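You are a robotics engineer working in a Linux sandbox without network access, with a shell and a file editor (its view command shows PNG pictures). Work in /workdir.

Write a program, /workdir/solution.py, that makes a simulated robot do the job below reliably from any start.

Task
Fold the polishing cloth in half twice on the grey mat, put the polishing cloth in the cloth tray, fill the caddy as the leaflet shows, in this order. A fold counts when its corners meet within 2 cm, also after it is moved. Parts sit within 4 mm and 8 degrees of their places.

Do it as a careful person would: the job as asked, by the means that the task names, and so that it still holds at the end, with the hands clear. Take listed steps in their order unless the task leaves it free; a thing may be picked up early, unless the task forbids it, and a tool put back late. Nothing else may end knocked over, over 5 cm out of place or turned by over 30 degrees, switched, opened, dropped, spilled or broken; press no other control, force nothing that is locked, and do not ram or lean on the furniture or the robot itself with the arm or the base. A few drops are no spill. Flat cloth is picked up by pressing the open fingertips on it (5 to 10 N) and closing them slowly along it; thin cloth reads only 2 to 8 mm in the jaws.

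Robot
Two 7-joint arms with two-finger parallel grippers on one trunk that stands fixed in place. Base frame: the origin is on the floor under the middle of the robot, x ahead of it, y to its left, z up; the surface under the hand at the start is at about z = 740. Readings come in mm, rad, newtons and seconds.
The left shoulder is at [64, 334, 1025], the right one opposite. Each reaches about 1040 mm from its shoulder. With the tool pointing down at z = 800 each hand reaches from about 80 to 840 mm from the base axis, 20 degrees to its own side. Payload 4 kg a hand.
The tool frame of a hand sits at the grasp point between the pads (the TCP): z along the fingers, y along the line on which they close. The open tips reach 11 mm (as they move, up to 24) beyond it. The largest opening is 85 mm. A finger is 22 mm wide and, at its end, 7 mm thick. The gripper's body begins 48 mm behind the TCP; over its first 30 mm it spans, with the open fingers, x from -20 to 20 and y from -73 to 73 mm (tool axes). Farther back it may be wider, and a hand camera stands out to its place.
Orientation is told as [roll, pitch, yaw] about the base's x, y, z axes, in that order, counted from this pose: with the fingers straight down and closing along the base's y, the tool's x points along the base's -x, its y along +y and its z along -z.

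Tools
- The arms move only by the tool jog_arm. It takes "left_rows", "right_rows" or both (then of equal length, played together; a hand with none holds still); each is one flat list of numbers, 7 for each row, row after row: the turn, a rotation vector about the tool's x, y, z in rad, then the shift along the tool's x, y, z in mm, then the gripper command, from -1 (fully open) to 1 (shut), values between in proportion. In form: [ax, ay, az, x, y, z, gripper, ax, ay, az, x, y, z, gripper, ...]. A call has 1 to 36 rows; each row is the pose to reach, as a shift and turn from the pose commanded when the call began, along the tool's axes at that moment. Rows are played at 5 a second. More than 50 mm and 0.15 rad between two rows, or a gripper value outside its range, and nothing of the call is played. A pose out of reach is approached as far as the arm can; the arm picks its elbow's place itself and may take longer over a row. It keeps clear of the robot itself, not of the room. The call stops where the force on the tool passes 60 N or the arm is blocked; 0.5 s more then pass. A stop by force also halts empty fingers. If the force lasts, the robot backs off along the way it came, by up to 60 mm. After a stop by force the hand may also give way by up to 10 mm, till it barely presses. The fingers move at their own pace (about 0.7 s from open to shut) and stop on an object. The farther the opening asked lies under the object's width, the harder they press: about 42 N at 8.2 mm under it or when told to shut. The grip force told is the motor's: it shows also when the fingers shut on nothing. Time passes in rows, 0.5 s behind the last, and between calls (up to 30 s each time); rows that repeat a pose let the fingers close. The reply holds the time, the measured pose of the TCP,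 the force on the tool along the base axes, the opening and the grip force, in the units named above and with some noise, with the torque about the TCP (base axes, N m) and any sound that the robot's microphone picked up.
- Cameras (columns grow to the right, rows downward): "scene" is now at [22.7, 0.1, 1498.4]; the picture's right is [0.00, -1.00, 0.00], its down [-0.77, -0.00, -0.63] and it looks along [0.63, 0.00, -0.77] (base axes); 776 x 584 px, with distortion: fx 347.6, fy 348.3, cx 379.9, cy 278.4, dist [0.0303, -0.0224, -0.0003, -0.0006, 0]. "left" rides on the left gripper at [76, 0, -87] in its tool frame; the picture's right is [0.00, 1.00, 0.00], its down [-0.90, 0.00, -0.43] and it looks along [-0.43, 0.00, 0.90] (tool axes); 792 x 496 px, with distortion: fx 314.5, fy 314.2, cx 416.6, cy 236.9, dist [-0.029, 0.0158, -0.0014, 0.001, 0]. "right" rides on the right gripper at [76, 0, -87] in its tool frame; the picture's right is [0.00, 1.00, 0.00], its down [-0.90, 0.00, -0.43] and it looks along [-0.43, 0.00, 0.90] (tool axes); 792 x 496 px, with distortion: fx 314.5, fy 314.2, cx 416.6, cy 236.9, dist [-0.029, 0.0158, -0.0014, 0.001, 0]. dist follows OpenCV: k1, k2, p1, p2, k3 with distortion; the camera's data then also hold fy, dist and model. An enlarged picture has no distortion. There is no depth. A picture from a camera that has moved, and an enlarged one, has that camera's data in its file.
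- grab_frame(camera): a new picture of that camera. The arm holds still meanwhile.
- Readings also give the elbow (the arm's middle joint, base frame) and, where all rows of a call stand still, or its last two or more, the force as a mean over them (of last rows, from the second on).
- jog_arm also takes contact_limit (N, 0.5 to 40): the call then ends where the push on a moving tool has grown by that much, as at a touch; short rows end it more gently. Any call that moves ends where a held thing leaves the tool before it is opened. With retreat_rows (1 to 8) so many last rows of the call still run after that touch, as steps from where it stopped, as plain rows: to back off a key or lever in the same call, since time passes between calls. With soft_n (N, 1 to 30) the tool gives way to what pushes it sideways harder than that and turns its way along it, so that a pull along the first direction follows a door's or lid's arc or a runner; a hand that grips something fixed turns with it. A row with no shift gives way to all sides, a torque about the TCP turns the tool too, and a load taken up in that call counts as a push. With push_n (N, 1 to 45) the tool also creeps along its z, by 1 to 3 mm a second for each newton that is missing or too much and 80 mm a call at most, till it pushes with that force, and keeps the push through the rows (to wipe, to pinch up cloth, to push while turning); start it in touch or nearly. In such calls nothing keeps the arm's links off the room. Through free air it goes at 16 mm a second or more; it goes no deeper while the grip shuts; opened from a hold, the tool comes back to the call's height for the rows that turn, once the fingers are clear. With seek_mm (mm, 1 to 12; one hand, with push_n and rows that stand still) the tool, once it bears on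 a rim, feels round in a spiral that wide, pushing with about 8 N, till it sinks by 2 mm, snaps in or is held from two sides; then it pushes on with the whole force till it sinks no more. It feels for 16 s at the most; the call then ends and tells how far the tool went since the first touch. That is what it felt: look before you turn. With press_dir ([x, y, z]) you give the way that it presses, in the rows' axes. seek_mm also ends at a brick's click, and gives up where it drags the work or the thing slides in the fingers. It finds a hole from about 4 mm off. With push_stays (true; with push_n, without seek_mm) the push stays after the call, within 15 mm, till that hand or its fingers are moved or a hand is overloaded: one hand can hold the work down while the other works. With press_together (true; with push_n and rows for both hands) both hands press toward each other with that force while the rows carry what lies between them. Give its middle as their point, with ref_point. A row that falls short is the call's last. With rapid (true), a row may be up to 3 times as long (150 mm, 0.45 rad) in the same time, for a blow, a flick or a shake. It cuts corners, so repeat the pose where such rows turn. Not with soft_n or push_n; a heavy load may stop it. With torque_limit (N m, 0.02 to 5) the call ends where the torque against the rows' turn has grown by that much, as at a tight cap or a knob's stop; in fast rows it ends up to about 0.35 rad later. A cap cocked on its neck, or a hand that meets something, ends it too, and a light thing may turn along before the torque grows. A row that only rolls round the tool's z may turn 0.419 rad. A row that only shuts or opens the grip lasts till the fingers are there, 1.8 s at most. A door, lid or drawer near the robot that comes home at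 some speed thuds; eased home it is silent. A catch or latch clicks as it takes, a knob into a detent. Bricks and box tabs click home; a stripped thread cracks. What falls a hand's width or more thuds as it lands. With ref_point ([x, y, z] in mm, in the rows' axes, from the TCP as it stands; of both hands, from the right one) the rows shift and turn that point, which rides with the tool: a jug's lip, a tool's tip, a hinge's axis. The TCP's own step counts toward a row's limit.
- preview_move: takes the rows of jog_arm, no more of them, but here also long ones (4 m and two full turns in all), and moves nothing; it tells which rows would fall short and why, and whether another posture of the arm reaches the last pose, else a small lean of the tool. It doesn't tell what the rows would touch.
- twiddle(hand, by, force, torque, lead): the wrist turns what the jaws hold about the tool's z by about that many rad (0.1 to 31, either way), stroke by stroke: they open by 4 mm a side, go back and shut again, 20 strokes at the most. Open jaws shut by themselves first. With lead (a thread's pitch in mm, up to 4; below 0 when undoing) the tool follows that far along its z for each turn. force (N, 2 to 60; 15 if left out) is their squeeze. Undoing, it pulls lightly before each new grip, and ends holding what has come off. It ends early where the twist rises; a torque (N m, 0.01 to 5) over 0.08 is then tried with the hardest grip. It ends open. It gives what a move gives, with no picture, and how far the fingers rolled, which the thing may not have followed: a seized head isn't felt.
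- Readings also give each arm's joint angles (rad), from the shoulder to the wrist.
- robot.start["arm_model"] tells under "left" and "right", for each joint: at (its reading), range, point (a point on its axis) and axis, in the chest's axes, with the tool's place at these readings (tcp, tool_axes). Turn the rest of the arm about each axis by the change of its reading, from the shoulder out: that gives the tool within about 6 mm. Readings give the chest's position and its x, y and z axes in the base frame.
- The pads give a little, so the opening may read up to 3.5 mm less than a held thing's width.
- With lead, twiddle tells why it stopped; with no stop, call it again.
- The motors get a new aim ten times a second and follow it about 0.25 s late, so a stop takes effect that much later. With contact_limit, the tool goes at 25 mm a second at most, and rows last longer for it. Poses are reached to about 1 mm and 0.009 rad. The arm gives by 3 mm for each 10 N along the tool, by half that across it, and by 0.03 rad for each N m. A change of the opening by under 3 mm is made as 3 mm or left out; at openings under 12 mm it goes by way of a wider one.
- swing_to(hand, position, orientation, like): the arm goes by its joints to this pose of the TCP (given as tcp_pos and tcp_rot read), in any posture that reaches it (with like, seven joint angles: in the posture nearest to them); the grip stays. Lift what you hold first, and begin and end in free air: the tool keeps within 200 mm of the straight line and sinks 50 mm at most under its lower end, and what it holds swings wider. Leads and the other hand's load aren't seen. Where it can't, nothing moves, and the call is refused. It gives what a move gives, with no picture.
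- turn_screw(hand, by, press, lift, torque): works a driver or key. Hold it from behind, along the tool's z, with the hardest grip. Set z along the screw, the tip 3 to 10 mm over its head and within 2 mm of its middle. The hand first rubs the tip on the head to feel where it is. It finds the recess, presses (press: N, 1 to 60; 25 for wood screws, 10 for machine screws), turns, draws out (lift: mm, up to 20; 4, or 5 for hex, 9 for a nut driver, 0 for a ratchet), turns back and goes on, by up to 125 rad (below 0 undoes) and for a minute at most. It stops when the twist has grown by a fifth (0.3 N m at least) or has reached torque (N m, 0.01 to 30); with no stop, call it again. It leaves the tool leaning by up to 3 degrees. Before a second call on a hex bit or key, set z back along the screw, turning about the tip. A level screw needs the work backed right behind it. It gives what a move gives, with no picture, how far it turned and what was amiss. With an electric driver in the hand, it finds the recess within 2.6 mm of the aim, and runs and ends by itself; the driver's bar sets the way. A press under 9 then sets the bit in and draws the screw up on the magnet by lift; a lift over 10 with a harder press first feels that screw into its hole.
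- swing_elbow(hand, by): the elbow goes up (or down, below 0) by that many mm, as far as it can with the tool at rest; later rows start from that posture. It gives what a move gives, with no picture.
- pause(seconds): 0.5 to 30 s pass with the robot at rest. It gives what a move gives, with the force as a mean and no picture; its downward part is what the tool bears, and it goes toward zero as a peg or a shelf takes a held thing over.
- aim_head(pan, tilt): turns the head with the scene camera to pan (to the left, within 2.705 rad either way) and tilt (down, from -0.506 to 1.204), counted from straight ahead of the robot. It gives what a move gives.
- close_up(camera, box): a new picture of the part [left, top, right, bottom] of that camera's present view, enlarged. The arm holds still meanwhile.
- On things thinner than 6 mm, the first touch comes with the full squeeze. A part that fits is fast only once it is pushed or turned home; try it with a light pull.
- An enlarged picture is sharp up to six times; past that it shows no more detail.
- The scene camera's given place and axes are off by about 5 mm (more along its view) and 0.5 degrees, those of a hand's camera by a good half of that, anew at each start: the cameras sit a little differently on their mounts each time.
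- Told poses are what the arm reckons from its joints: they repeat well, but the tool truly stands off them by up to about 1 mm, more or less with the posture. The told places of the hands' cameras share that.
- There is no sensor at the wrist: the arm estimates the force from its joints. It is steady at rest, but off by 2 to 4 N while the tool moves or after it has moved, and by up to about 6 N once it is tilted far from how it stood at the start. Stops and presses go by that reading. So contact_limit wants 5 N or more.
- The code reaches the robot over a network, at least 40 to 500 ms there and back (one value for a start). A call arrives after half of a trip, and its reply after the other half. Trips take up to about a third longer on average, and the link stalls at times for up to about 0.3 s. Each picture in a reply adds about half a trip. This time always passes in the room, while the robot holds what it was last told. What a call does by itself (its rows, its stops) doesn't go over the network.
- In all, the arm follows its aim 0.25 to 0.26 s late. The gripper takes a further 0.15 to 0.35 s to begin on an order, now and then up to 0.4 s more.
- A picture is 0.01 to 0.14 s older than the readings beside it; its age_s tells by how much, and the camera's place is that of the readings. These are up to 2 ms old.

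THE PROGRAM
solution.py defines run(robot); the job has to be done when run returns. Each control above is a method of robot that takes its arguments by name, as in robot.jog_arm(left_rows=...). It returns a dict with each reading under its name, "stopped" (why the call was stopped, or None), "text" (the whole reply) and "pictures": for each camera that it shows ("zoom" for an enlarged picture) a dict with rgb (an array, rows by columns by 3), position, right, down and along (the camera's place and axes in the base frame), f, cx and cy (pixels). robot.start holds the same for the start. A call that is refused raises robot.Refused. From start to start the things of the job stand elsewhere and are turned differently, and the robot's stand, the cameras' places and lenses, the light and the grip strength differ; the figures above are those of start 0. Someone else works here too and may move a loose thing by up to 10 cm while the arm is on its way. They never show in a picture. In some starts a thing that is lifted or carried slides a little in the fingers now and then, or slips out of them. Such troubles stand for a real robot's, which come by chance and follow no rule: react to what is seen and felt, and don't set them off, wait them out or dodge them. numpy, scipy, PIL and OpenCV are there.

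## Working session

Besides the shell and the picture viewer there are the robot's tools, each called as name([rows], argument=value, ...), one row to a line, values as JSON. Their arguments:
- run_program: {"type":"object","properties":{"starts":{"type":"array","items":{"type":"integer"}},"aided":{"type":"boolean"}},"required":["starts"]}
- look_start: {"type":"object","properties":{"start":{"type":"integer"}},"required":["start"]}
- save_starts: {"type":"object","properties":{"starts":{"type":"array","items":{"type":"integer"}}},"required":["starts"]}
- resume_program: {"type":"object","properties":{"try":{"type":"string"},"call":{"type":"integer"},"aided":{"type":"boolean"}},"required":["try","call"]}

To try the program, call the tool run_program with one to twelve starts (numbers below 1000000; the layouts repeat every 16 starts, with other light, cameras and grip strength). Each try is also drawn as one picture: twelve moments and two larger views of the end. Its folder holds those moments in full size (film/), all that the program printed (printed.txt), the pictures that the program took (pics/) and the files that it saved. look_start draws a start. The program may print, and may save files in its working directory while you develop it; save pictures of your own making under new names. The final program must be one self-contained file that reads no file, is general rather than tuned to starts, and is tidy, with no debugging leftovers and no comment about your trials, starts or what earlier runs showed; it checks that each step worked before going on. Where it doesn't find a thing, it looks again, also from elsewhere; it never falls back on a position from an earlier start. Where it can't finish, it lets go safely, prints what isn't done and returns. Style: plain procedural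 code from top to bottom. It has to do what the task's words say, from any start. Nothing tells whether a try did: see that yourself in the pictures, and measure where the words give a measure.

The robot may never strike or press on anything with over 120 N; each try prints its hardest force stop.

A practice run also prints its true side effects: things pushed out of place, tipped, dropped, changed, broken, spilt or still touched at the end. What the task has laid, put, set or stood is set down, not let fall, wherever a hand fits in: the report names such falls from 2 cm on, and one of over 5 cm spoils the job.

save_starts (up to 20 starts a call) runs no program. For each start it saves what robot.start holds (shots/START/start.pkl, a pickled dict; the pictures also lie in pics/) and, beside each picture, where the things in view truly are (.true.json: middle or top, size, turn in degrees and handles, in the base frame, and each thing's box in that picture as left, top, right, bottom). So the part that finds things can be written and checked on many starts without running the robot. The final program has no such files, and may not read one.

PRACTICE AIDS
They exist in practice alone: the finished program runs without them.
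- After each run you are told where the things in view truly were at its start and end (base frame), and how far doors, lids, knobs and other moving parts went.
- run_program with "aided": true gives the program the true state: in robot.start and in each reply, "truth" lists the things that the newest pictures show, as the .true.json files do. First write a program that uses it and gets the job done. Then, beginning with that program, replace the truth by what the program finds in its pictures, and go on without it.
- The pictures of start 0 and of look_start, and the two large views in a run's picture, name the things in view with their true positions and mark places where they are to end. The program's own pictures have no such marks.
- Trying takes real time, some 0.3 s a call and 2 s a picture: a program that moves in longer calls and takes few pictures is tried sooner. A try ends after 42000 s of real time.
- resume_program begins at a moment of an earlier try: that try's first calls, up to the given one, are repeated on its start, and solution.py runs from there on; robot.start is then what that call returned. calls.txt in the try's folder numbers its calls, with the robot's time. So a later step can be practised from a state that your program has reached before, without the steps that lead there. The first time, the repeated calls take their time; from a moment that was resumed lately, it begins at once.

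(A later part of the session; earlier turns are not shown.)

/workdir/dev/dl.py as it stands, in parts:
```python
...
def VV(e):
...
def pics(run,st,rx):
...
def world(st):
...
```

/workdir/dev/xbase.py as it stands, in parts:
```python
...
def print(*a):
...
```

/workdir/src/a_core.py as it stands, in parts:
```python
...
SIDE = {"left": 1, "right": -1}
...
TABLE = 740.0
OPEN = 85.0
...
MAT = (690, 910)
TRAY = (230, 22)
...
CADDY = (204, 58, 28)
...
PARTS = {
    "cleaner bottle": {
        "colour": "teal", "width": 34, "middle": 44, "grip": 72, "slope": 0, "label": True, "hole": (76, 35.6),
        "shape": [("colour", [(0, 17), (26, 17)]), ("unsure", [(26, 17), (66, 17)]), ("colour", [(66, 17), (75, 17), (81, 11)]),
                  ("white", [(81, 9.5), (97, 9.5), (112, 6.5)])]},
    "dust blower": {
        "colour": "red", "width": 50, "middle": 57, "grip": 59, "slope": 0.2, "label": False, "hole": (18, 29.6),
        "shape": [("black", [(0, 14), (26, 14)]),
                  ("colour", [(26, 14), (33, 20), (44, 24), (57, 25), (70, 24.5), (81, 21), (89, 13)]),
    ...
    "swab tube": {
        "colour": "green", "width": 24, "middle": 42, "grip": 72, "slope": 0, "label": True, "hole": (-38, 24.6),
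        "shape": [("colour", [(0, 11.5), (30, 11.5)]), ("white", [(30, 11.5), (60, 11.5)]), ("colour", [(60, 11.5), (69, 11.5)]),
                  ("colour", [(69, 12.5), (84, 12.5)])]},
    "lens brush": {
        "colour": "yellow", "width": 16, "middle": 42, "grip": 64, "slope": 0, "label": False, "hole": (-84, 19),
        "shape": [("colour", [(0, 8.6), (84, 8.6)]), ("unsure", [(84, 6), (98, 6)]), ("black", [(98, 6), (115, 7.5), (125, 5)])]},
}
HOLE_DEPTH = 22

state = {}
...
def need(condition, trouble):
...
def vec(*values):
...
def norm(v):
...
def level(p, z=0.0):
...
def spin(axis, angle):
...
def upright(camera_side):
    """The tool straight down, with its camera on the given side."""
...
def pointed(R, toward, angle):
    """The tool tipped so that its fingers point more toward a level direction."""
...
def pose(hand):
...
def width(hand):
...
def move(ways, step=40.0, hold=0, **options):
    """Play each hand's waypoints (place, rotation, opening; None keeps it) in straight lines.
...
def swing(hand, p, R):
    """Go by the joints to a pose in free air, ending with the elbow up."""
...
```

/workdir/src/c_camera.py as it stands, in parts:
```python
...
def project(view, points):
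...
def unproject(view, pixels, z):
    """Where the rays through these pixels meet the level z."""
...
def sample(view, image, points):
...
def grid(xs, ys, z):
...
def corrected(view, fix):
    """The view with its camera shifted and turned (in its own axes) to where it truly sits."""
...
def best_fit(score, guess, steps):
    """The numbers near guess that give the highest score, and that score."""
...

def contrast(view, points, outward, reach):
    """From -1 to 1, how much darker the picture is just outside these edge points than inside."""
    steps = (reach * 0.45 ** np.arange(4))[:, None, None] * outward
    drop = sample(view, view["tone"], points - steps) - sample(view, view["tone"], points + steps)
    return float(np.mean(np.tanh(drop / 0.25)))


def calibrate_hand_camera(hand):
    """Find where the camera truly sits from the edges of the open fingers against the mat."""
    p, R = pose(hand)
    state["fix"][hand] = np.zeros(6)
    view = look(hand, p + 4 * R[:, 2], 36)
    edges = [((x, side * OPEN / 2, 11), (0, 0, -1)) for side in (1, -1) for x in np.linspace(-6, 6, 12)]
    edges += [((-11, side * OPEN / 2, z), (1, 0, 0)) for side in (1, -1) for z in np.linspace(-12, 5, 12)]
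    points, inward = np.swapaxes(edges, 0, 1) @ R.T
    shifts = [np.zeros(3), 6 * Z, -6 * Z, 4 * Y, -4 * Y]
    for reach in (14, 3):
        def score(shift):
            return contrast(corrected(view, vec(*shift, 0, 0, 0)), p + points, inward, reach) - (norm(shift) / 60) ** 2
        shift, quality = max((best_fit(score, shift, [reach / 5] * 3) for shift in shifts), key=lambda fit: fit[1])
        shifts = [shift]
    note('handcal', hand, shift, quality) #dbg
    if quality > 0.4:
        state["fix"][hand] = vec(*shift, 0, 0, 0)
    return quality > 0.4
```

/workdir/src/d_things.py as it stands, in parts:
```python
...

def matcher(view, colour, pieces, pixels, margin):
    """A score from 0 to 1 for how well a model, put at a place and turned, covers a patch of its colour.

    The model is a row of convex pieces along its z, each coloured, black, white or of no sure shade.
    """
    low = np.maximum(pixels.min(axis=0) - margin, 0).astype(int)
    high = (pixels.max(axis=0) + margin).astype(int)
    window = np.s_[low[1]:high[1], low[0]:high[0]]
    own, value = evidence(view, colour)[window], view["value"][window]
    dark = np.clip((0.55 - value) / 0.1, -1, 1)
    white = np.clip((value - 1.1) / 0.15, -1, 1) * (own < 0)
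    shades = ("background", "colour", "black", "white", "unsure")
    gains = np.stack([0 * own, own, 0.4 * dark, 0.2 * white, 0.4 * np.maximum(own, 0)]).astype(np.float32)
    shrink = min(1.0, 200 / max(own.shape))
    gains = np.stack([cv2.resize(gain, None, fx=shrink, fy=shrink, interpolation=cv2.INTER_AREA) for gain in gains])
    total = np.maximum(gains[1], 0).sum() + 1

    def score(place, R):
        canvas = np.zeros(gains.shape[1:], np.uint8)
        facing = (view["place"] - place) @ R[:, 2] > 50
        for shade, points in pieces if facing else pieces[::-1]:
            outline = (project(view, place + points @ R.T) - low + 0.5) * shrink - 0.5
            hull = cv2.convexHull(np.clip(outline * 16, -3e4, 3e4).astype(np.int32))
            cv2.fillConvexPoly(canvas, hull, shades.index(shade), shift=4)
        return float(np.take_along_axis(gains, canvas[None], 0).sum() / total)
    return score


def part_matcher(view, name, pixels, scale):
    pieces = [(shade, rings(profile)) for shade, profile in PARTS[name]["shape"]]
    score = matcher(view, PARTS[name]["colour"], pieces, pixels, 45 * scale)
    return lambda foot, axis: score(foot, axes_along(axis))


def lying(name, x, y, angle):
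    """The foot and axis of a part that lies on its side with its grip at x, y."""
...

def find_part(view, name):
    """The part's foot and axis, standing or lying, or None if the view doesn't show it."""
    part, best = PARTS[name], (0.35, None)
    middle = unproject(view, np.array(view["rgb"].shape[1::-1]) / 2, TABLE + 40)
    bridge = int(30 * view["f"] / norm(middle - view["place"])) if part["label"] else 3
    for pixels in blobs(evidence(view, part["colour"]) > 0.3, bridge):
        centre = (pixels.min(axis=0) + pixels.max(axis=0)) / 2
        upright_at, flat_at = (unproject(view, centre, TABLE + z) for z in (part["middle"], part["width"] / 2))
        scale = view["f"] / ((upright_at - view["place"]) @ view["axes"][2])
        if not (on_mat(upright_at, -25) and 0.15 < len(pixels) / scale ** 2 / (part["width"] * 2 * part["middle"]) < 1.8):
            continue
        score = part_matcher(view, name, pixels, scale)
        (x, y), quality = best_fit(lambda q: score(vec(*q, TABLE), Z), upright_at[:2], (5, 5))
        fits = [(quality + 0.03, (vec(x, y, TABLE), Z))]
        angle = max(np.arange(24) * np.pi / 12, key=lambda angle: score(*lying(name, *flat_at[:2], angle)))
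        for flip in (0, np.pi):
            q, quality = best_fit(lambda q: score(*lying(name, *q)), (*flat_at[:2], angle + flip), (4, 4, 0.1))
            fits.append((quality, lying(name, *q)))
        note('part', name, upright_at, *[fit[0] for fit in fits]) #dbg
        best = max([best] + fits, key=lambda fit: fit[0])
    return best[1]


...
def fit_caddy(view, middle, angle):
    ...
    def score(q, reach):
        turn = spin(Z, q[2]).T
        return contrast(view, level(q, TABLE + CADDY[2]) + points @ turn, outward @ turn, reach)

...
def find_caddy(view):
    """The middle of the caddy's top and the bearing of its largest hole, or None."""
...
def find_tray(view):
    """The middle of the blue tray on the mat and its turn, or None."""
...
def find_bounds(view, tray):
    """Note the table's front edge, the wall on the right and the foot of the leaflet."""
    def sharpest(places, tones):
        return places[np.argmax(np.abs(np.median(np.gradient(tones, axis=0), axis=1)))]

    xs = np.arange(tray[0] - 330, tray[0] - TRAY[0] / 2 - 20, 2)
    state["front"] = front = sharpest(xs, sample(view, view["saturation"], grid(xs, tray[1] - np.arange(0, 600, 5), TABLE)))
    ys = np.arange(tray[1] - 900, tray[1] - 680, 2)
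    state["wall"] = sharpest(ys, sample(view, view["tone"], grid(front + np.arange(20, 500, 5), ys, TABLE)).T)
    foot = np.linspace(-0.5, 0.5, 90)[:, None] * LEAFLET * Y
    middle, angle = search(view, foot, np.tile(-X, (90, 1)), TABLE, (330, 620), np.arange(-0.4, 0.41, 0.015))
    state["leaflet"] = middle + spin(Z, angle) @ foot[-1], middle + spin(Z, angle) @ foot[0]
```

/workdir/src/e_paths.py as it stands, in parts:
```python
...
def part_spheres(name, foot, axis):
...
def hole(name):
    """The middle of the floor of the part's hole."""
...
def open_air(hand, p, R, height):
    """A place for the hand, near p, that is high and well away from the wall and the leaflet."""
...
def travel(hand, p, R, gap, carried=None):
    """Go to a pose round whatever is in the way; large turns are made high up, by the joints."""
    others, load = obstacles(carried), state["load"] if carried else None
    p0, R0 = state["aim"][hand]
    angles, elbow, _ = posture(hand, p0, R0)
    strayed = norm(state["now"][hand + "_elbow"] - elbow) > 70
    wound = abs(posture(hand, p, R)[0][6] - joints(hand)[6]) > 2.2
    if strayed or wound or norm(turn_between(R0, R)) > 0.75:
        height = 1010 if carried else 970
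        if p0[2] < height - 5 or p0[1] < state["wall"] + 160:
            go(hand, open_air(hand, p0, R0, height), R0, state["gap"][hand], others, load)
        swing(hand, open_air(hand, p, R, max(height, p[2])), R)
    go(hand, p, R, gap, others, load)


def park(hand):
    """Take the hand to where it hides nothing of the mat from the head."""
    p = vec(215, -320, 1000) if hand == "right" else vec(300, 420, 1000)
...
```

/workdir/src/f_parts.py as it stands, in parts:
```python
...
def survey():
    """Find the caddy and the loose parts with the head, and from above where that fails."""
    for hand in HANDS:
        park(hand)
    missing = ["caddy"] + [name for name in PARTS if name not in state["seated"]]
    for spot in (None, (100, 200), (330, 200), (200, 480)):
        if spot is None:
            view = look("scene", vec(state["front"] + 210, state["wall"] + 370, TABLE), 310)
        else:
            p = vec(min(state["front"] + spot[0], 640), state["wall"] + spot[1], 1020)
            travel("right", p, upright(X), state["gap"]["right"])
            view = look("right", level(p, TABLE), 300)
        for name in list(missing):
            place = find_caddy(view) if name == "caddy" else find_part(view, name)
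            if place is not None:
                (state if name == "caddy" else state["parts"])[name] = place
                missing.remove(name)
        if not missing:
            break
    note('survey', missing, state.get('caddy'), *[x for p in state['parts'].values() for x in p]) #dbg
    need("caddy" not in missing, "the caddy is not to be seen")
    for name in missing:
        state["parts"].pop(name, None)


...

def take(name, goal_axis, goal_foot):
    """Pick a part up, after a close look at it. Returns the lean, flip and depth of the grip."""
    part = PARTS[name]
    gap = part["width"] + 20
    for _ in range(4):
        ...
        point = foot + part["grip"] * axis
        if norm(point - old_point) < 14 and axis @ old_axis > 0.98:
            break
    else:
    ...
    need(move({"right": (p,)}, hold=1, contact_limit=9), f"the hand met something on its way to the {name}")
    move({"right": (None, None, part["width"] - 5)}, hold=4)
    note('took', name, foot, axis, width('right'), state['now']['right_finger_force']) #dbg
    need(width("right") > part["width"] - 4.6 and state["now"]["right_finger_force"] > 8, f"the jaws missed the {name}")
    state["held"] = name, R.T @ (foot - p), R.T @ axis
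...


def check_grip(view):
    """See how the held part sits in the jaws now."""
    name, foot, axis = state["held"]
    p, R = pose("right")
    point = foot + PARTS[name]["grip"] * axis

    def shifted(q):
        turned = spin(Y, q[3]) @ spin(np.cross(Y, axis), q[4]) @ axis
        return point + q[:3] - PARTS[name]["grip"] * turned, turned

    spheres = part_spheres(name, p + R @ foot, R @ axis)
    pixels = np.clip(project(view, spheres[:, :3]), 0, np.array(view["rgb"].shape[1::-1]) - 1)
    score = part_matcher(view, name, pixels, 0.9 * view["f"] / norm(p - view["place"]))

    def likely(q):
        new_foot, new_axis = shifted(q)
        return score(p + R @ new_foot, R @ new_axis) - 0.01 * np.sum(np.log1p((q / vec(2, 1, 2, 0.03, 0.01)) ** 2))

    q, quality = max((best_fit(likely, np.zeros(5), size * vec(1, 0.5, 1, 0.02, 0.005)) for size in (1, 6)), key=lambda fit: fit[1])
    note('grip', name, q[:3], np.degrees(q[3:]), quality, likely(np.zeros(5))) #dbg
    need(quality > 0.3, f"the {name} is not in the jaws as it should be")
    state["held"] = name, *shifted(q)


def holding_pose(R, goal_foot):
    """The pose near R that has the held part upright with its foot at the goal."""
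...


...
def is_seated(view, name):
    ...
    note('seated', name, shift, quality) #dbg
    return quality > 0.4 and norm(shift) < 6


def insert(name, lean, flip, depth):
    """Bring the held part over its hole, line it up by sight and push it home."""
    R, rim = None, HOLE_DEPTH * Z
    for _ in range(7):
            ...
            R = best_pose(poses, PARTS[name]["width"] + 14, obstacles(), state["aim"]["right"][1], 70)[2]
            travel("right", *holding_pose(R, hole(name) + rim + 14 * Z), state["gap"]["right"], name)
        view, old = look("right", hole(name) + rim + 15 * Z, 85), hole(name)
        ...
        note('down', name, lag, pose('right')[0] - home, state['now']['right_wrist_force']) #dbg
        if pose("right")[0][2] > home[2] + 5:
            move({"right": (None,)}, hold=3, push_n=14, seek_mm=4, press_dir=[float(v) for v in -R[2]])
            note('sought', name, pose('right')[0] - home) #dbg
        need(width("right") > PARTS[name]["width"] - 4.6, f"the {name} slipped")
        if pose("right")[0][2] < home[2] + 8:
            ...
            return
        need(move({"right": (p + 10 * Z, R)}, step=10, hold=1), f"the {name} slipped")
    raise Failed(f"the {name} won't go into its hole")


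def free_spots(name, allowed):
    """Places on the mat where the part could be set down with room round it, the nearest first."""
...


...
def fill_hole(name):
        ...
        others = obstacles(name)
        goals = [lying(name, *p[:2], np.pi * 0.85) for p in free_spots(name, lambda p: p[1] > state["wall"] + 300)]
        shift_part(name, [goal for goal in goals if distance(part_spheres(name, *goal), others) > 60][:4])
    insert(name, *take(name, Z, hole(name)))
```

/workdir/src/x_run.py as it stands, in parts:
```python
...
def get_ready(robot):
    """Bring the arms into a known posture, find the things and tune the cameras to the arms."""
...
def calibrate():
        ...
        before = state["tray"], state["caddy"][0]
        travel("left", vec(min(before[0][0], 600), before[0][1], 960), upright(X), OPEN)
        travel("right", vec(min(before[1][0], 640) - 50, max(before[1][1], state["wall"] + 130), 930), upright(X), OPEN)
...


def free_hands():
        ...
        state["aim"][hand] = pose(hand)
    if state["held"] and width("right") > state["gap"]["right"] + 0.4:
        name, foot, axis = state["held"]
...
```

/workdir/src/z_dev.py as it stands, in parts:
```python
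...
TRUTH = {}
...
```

View /workdir/view/a.png

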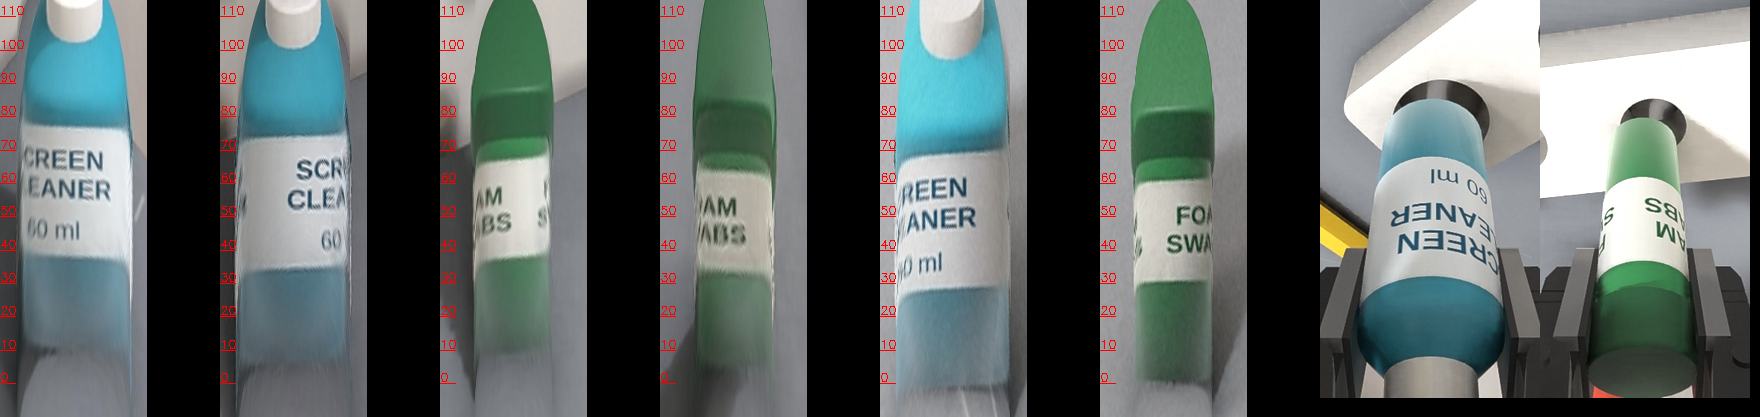

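```bash
cd /workdir; cat > dev/ed.py <<'E'
def ed(f,*pairs):
    p='/workdir/src/'+f; s=open(p).read()
    for a,b in zip(pairs[::2],pairs[1::2]):
        if isinstance(a,tuple):
            i=s.index(a[0]); j=s.index(a[1],i) if a[1] else len(s); s=s[:i]+b+s[j:]
        else:
            assert a in s, (f,a); s=s.replace(a,b)
    open(p,'w').write(s)
E
python3 - <<'E'
import sys; sys.path.insert(0,'dev'); from ed import ed
ed('a_core.py','[(0, 17), (26, 17)]), ("unsure", [(26, 17), (66, 17)]), ("colour", [(66, 17), (75, 17), (81, 11)])','[(0, 17), (28, 17)]), ("unsure", [(28, 17), (68, 17)]), ("colour", [(68, 17), (76, 17), (82, 11)])',
 '[(81, 9.5), (97, 9.5)','[(82, 9.5), (97, 9.5)',
 '("white", [(30, 11.5), (60, 11.5)]), ("colour", [(60, 11.5), (69, 11.5)])','("white", [(30, 11.5), (61, 11.5)]), ("colour", [(61, 11.5), (68, 11.5)])','[(69, 12.5), (84, 12.5)]','[(68, 12.5), (83, 12.5)]',
 'HOLE_DEPTH = 22','HOLE_DEPTH = 23',
 '"width": 34,','"width": 34, "squeeze": 28,','"width": 50,','"width": 50, "squeeze": 40,','"width": 24,','"width": 24, "squeeze": 19,','"width": 16,','"width": 17, "squeeze": 9,',
 '"slope": 0, "label": True, "hole": (76','"slope": 0, "label": True,\n        "hole": (76','"slope": 0.2, "label": False, "hole"','"slope": 0.2, "label": False,\n        "hole"','"label": True, "hole": (-38','"label": True,\n        "hole": (-38','"label": False, "hole": (-84','"label": False,\n        "hole": (-84')
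ed('c_camera.py','def contrast(view, points, outward, reach):','def contrast(view, image, points, outward, reach):',
 'sample(view, view["tone"], points - steps) - sample(view, view["tone"], points + steps)','sample(view, image, points - steps) - sample(view, image, points + steps)',
 'contrast(corrected(view, vec(*shift, 0, 0, 0)), p + points','contrast(corrected(view, vec(*shift, 0, 0, 0)), image, p + points',
 '    shifts = [np.zeros(3), 6','    image, shifts = np.log(view["value"]), [np.zeros(3), 6',
 '''    if quality > 0.4:
        state["fix"][hand] = vec(*shift, 0, 0, 0)
    return quality > 0.4''','''    state["fix"][hand] = vec(*shift, 0, 0, 0)
    return quality > 0.4''')
ed('d_things.py','contrast(view, level(q','contrast(view, view["tone"], level(q',
 'def matcher(view, colour, pieces, pixels, margin):','def matcher(view, colour, pieces, pixels, margin, area=np.inf):',
 'total = np.maximum(gains[1], 0).sum() + 1','total = min(np.maximum(gains[1], 0).sum(), area * shrink ** 2) + 1',
 'np.clip((0.55 - value) / 0.1, -1, 1)','np.clip((0.65 - value) / 0.15, -1, 1) * (own < 0.3)',
 '''pixels, 45 * scale)
    return lambda''','''pixels, 45 * scale, area)
    return lambda''','def part_matcher(view, name, pixels, scale):','def part_matcher(view, name, pixels, scale, area=np.inf):',
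 'score = part_matcher(view, name, pixels, scale)','score = part_matcher(view, name, pixels, scale, 1.1 * len(pixels))',
 ('        (x, y), quality = best_fit(lambda q: score(vec(*q, TABLE), Z)','        angle = max'),'''        fits = []
        for z in (TABLE, TABLE + CADDY[2]) if over_caddy(upright_at, 35) else (TABLE,):
            q, quality = best_fit(lambda q: score(level(q, z), Z), unproject(view, centre, z + part["middle"])[:2], (5, 5))
            if z == TABLE or over_caddy(q, 0):
                fits.append((quality + 0.03, (level(q, z), Z)))
''',
 'def find_part','''def over_caddy(p, margin):
    middle, angle = state["caddy"]
    return np.all(np.abs(level(p) - level(middle)) @ np.eye(3) >= 0) and \\
        np.all(np.abs((level(p) - level(middle)) @ spin(Z, angle))[:2] < vec(*CADDY[:2]) / 2 + margin)


def find_part'''.replace('''np.all(np.abs(level(p) - level(middle)) @ np.eye(3) >= 0) and \\
        ''',''),
 ('    def sharpest','    foot = np.linspace'),'''    def edge(places, saturation):
        return places[np.argmax(np.median(np.gradient(saturation, axis=0), axis=1))]

    xs = tray[0] - np.arange(TRAY[0] / 2 + 15, 350)
    state["front"] = front = edge(xs, sample(view, view["saturation"], grid(xs, tray[1] - np.arange(0, 600, 5), TABLE)))
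    xs, ys = front + np.r_[10:80:4, 380:650:8], tray[1] + np.arange(0, 250)
    state["wall"] = edge(ys, sample(view, view["saturation"], grid(xs, ys, TABLE)).T) - MAT[1]
''')
ed('e_paths.py','''        swing(hand, open_air(hand, p, R, max(height, p[2])), R)
''','''        try:
            swing(hand, open_air(hand, p, R, max(height, p[2])), R)
        except state["robot"].Refused:
            swing(hand, vec(430, SIDE[hand] * 250, 1030), upright(X))
            swing(hand, open_air(hand, p, R, max(height, p[2])), R)
''')
ed('f_parts.py','''    missing = ["caddy"] + [name''','''    missing = ["caddy"] + [name''',
 '''            place = find_caddy(view) if name == "caddy" else find_part(view, name)
''','''            place = find_caddy(view) if name == "caddy" else "caddy" in state and find_part(view, name)
''','            if place is not None:\n                (state','            if place:\n                (state',
 '''        if norm(point - old_point) < 14 and axis @ old_axis > 0.98:''','''        if norm(point - old_point) < 14 and axis @ old_axis > 0.98:''',
 'part["width"] - 5)}, hold=4)','part["squeeze"])}, hold=5)',
 'need(width("right") > part["width"] - 4.6 and state["now"]["right_finger_force"] > 8, f"the jaws missed','need(holds(name), f"the jaws missed',
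 'need(width("right") > PARTS[name]["width"] - 4.6, f"the {name} slipped")','need(holds(name), f"the {name} slipped")',
 'def take(','''def holds(name):
    return width("right") > PARTS[name]["squeeze"] + 2


def take(''',
 ('def check_grip','def holding_pose'),'''def check_grip(view):
    """See how the held part sits in the jaws now."""
    name, foot, axis = state["held"]
    p, R = pose("right")
    grip, across = PARTS[name]["grip"], np.cross(Y, axis)

    def shifted(q):
        turned = spin(Y, q[3]) @ axis
        return foot + grip * (axis - turned) + q[0] * across + q[1] * Y + q[2] * axis, turned

    pixels = np.clip(project(view, part_spheres(name, p + R @ foot, R @ axis)[:, :3]), 0, np.array(view["rgb"].shape[1::-1]) - 1)
    score = part_matcher(view, name, pixels, 0.9 * view["f"] / norm(p - view["place"]))

    def likely(q):
        new_foot, new_axis = shifted(q)
        return score(p + R @ new_foot, R @ new_axis) - vec(0.005, 0.005, 0.04, 0.02) @ np.log1p((q / vec(3, 1, 1.5, 0.02)) ** 2)

    q, quality = max((best_fit(likely, np.zeros(4), size * vec(1, 0.3, 1, 0.02)) for size in (1, -8)), key=lambda fit: fit[1])
    note('grip', name, q[:3], np.degrees(q[3]), quality, likely(np.zeros(4))) #dbg
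    need(quality > 0.3, f"the {name} is not in the jaws as it should be")
    state["held"] = name, *shifted(q)


''',
 'hole(name) + rim + 14 * Z','hole(name) + rim + 20 * Z',
 'norm(shift) < 6','norm(shift) < 4.5',
 '''        if pose("right")[0][2] > home[2] + 5:
''','''        short = pose("right")[0][2] - home[2]
        if short > 14 and not touched:
            _, foot, axis = state["held"]
            state["held"], touched = (name, foot - (short - HOLE_DEPTH + 1) * axis, axis), True
        elif short > 5:
''','R, rim = None, HOLE_DEPTH * Z','R, rim, touched = None, HOLE_DEPTH * Z, False',
 'need(move({"right": (p + 10 * Z, R)}, step=10, hold=1)','need(move({"right": (pose("right")[0] + 9 * Z, R)}, step=10, hold=1)',
 '''        goals = [lying(name, *p[:2], np.pi * 0.85) for p in free_spots(name, lambda p: p[1] > state["wall"] + 300)]
''','''        spots = free_spots(name, lambda p: p[1] > state["wall"] + 300 and p[0] > state["front"] + 110)
        goals = [lying(name, *p[:2], np.pi * 0.85) for p in spots]
''','> 60][:4])','> 60 and not near_cloth(goal[0], 130)][:4])',
 'def free_spots','''def near_cloth(p, margin):
    return norm(level(p - vec(*TRUTH['polishing cloth']['centre']))) < 100 + margin #dbg


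def free_spots''')
ed('x_run.py',('        travel("left", vec(min','        tuned ='),'''        R = pointed(upright(X), X, 0.5)
        travel("left", before[0] + vec(-105, 0, 220), R, OPEN)
        travel("right", vec(before[1][0] - 40, max(before[1][1], state["wall"] + 150), 950), R, OPEN)
''','    if state["held"] and width("right") > state["gap"]["right"] + 0.4:','    if state["held"] and holds(state["held"][0]):')
E
dev/build.sh dev/g2.py; cat > /tmp/m.py <<'E'
exec(open('/workdir/dev/dl.py').read())
note=lambda *a:0
for st in (0,4,7,8,11,13):
    world(st); f,w=state['front'],state['wall']+3; v=VV(pics(13,st,'^get_ready.*scene')[-1]); t=find_tray(v); find_bounds(v,t[0]); print(st,np.round([state['front']-f,state['wall']-w]),np.round(state['leaflet']).tolist())
E
python3 /tmp/m.py
```

```text
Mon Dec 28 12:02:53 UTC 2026
0 [-12.  11.] [[816.0, 86.0, 740.0], [831.0, -333.0, 740.0]]
4 [-7.  7.] [[858.0, 67.0, 740.0], [867.0, -353.0, 740.0]]
7 [-4. -4.] [[775.0, -0.0, 740.0], [758.0, -420.0, 740.0]]
8 [-3.  9.] [[693.0, -77.0, 740.0], [695.0, -497.0, 740.0]]
11 [-7. -7.] [[877.0, 103.0, 740.0], [860.0, -317.0, 740.0]]
13 [-8.  7.] [[791.0, 89.0, 740.0], [730.0, -327.0, 740.0]]
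```

run_program(starts=[0,4,7,8,11,12], aided=true)

```text
start 0: the program ran to its end; ended at 168 s after 82 calls; force stops 0; side effects: none; picture: runs/014_start0/film.png
truly, at the start (base frame, mm): polishing cloth middle [626.0, -17.0, 757.0], its own corners [[721.0, -24.0, 747.0], [672.0, -97.0, 741.0], [537.0, -4.0, 741.0], [664.0, 80.0, 741.0]], 26% lying open; grey mat top [748.0, -35.0, 740.0], turned -90.0 degrees; tray top [618.0, 300.0, 744.0], turned -90.0 degrees; four-hole caddy middle [623.0, -223.0, 754.0], turned 147.0 degrees; cleaner bottle middle [902.0, -445.0, 796.0], turned 73.0 degrees; dust blower middle [618.0, -462.0, 804.0], turned 132.0 degrees; swab tube middle [542.0, -399.0, 782.0], turned 159.0 degrees; lens brush middle [465.0, -322.0, 748.0], turned 77.0 degrees
truly, at the end (base frame, mm): polishing cloth middle [626.0, -17.0, 757.0], its own corners [[721.0, -24.0, 747.0], [672.0, -97.0, 741.0], [537.0, -4.0, 741.0], [664.0, 80.0, 741.0]], 26% lying open; grey mat top [748.0, -35.0, 740.0], turned -90.0 degrees; tray top [618.0, 300.0, 744.0], turned -90.0 degrees; four-hole caddy middle [624.0, -223.0, 754.0], turned 146.0 degrees; cleaner bottle middle [581.0, -285.0, 801.0], turned 71.0 degrees; dust blower middle [614.0, -239.0, 809.0], turned 115.0 degrees; swab tube middle [645.0, -191.0, 787.0], turned -161.0 degrees; lens brush middle [465.0, -322.0, 748.0], turned 77.0 degrees; cloth tray middle [618.0, 300.0, 751.0], turned -90.0 degrees
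gave up lens brush there is no place to put the lens brush

start 4: the program ran to its end; ended at 384 s after 194 calls; force stops 0; side effects: none; picture: runs/014_start4/film.png
truly, at the start (base frame, mm): polishing cloth middle [616.0, -192.0, 761.0], its own corners [[698.0, -164.0, 752.0], [664.0, -240.0, 741.0], [502.0, -212.0, 741.0], [618.0, -86.0, 741.0]], 24% lying open; grey mat top [798.0, -135.0, 740.0], turned -90.0 degrees; tray top [668.0, 200.0, 744.0], turned -90.0 degrees; four-hole caddy middle [624.0, -451.0, 754.0], turned 1.0 degrees; cleaner bottle middle [797.0, -432.0, 796.0], turned -145.0 degrees; dust blower middle [705.0, -439.0, 804.0], turned -94.0 degrees; swab tube middle [510.0, -555.0, 782.0], turned -35.0 degrees; lens brush middle [530.0, -341.0, 748.0], turned 62.0 degrees; cloth tray middle [668.0, 200.0, 751.0], turned -90.0 degrees
truly, at the end (base frame, mm): polishing cloth middle [616.0, -192.0, 761.0], its own corners [[698.0, -164.0, 752.0], [664.0, -240.0, 741.0], [502.0, -212.0, 741.0], [618.0, -86.0, 741.0]], 24% lying open; grey mat top [798.0, -135.0, 740.0], turned -90.0 degrees; tray top [668.0, 200.0, 744.0], turned -90.0 degrees; four-hole caddy middle [619.0, -443.0, 754.0], turned -1.0 degrees; cleaner bottle middle [622.0, -367.0, 801.0], turned -103.0 degrees; dust blower middle [621.0, -425.0, 809.0], turned -126.0 degrees; swab tube middle [619.0, -481.0, 787.0], turned -28.0 degrees; lens brush middle [520.0, -441.0, 803.0], turned -164.0 degrees
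gave up lens brush the lens brush is not where it was

start 7: the program ran to its end; ended at 212 s after 91 calls; force stops 0; side effects: none; picture: runs/014_start7/film.png
truly, at the start (base frame, mm): polishing cloth middle [526.0, 1.0, 758.0], its own corners [[611.0, 1.0, 743.0], [557.0, -70.0, 742.0], [436.0, 12.0, 741.0], [528.0, 118.0, 741.0]], 24% lying open; grey mat top [648.0, -35.0, 740.0], turned -90.0 degrees; tray top [518.0, 300.0, 744.0], turned -90.0 degrees; four-hole caddy middle [581.0, -228.0, 754.0], turned 171.0 degrees; cleaner bottle middle [330.0, -181.0, 796.0], turned -71.0 degrees; dust blower middle [566.0, -425.0, 804.0], turned -157.0 degrees; swab tube middle [428.0, -218.0, 782.0], turned -147.0 degrees; lens brush middle [401.0, -381.0, 748.0], turned 116.0 degrees; cloth tray middle [518.0, 300.0, 751.0], turned -90.0 degrees
truly, at the end (base frame, mm): polishing cloth middle [526.0, 1.0, 758.0], its own corners [[611.0, 1.0, 743.0], [557.0, -70.0, 742.0], [436.0, 12.0, 741.0], [528.0, 118.0, 741.0]], 24% lying open; grey mat top [648.0, -35.0, 740.0], turned -90.0 degrees; tray top [518.0, 300.0, 744.0], turned -90.0 degrees; four-hole caddy middle [585.0, -221.0, 754.0], turned 171.0 degrees; cleaner bottle middle [574.0, -295.0, 801.0], turned -64.0 degrees; dust blower middle [584.0, -238.0, 809.0], turned -158.0 degrees; swab tube middle [592.0, -182.0, 787.0], turned -72.0 degrees; lens brush middle [401.0, -381.0, 748.0], turned 116.0 degrees; cloth tray middle [518.0, 300.0, 751.0], turned -90.0 degrees; scrap tray middle [588.0, 530.0, 754.0], turned -90.0 degrees
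gave up lens brush there is no place to put the lens brush

start 8: the program ran to its end; ended at 321 s after 131 calls; force stops 0; side effects: none; picture: runs/014_start8/film.png
truly, at the start (base frame, mm): polishing cloth middle [412.0, -34.0, 760.0], its own corners [[500.0, -40.0, 747.0], [452.0, -116.0, 741.0], [325.0, -32.0, 741.0], [425.0, 73.0, 741.0]], 24% lying open; grey mat top [598.0, -85.0, 740.0], turned -90.0 degrees; tray top [468.0, 250.0, 744.0], turned -90.0 degrees; four-hole caddy middle [412.0, -268.0, 754.0], turned 172.0 degrees; cleaner bottle middle [476.0, -525.0, 796.0], turned -143.0 degrees; dust blower middle [633.0, -353.0, 804.0], turned -52.0 degrees; swab tube middle [603.0, -209.0, 782.0], turned 22.0 degrees; lens brush middle [318.0, -409.0, 748.0], turned 84.0 degrees; caddy leaflet middle [789.0, -287.0, 873.0], turned -89.0 degrees
truly, at the end (base frame, mm): polishing cloth middle [412.0, -34.0, 760.0], its own corners [[500.0, -40.0, 747.0], [452.0, -116.0, 741.0], [325.0, -32.0, 741.0], [425.0, 73.0, 741.0]], 24% lying open; grey mat top [598.0, -85.0, 740.0], turned -90.0 degrees; tray top [468.0, 250.0, 744.0], turned -90.0 degrees; four-hole caddy middle [412.0, -267.0, 754.0], turned 172.0 degrees; cleaner bottle middle [476.0, -525.0, 796.0], turned -143.0 degrees; dust blower middle [409.0, -285.0, 809.0], turned -66.0 degrees; swab tube middle [417.0, -229.0, 787.0], turned 97.0 degrees; lens brush middle [423.0, -183.0, 808.0], turned -101.0 degrees; cloth tray middle [468.0, 250.0, 751.0], turned -90.0 degrees; scrap tray middle [538.0, 480.0, 754.0], turned -90.0 degrees; controller faceplate middle [498.0, 685.0, 761.0], turned -90.0 degrees; game controller middle [474.0, 685.0,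 751.0], turned -90.0 degrees
gave up cleaner bottle the hand met something on its way to the cleaner bottle

start 11: the program ran to its end; ended at 389 s after 182 calls; force stops 0; side effects: none; picture: runs/014_start11/film.png
truly, at the start (base frame, mm): polishing cloth middle [580.0, -143.0, 759.0], its own corners [[667.0, -138.0, 748.0], [622.0, -206.0, 741.0], [493.0, -136.0, 741.0], [590.0, -27.0, 741.0]], 23% lying open; grey mat top [748.0, -85.0, 740.0], turned -90.0 degrees; tray top [618.0, 250.0, 744.0], turned -90.0 degrees; four-hole caddy middle [676.0, -361.0, 754.0], turned 83.0 degrees; cleaner bottle middle [447.0, -476.0, 796.0], turned 16.0 degrees; dust blower middle [660.0, -467.0, 804.0], turned 33.0 degrees; swab tube middle [569.0, -499.0, 782.0], turned -175.0 degrees; lens brush middle [504.0, -390.0, 748.0], turned 84.0 degrees
truly, at the end (base frame, mm): polishing cloth middle [580.0, -143.0, 759.0], its own corners [[667.0, -138.0, 748.0], [622.0, -206.0, 741.0], [493.0, -136.0, 741.0], [590.0, -27.0, 741.0]], 23% lying open; grey mat top [748.0, -85.0, 740.0], turned -90.0 degrees; tray top [618.0, 250.0, 744.0], turned -90.0 degrees; four-hole caddy middle [676.0, -358.0, 754.0], turned 82.0 degrees; cleaner bottle middle [602.0, -348.0, 801.0], turned 18.0 degrees; dust blower middle [659.0, -355.0, 809.0], turned -12.0 degrees; swab tube middle [695.0, -355.0, 810.0], turned -117.0 degrees; lens brush middle [662.0, -239.0, 803.0], turned -90.0 degrees; cloth tray middle [618.0, 250.0, 751.0], turned -90.0 degrees
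gave up dust blower the hand met something on its way to the dust blower
gave up lens brush the lens brush is not where it was

start 12: the program ran to its end; ended at 463 s after 195 calls; force stops 0; side effects: none; picture: runs/014_start12/film.png
truly, at the start (base frame, mm): polishing cloth middle [531.0, -3.0, 763.0], its own corners [[602.0, 21.0, 757.0], [569.0, -65.0, 741.0], [445.0, 12.0, 741.0], [533.0, 108.0, 743.0]], 22% lying open; grey mat top [748.0, -35.0, 740.0], turned -90.0 degrees; tray top [618.0, 300.0, 744.0], turned -90.0 degrees; four-hole caddy middle [708.0, -204.0, 754.0], turned 126.0 degrees; cleaner bottle middle [813.0, -341.0, 796.0], turned -93.0 degrees; dust blower middle [644.0, -396.0, 804.0], turned -154.0 degrees; swab tube middle [471.0, -452.0, 782.0], turned -99.0 degrees; lens brush middle [529.0, -400.0, 748.0], turned 104.0 degrees; cloth tray middle [618.0, 300.0, 751.0], turned -90.0 degrees
truly, at the end (base frame, mm): polishing cloth middle [531.0, -3.0, 763.0], its own corners [[602.0, 21.0, 757.0], [569.0, -65.0, 741.0], [445.0, 12.0, 741.0], [533.0, 108.0, 743.0]], 22% lying open; grey mat top [748.0, -35.0, 740.0], turned -90.0 degrees; tray top [618.0, 300.0, 744.0], turned -90.0 degrees; four-hole caddy middle [698.0, -201.0, 754.0], turned 129.0 degrees; cleaner bottle middle [639.0, -250.0, 801.0], turned -117.0 degrees; dust blower middle [683.0, -213.0, 809.0], turned 178.0 degrees; swab tube middle [728.0, -177.0, 787.0], turned 81.0 degrees; lens brush middle [644.0, -115.0, 803.0], turned -69.0 degrees; cloth tray middle [618.0, 300.0, 751.0], turned -90.0 degrees
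gave up dust blower the dust blower is not in its hole
gave up lens brush the lens brush can't be reached
```

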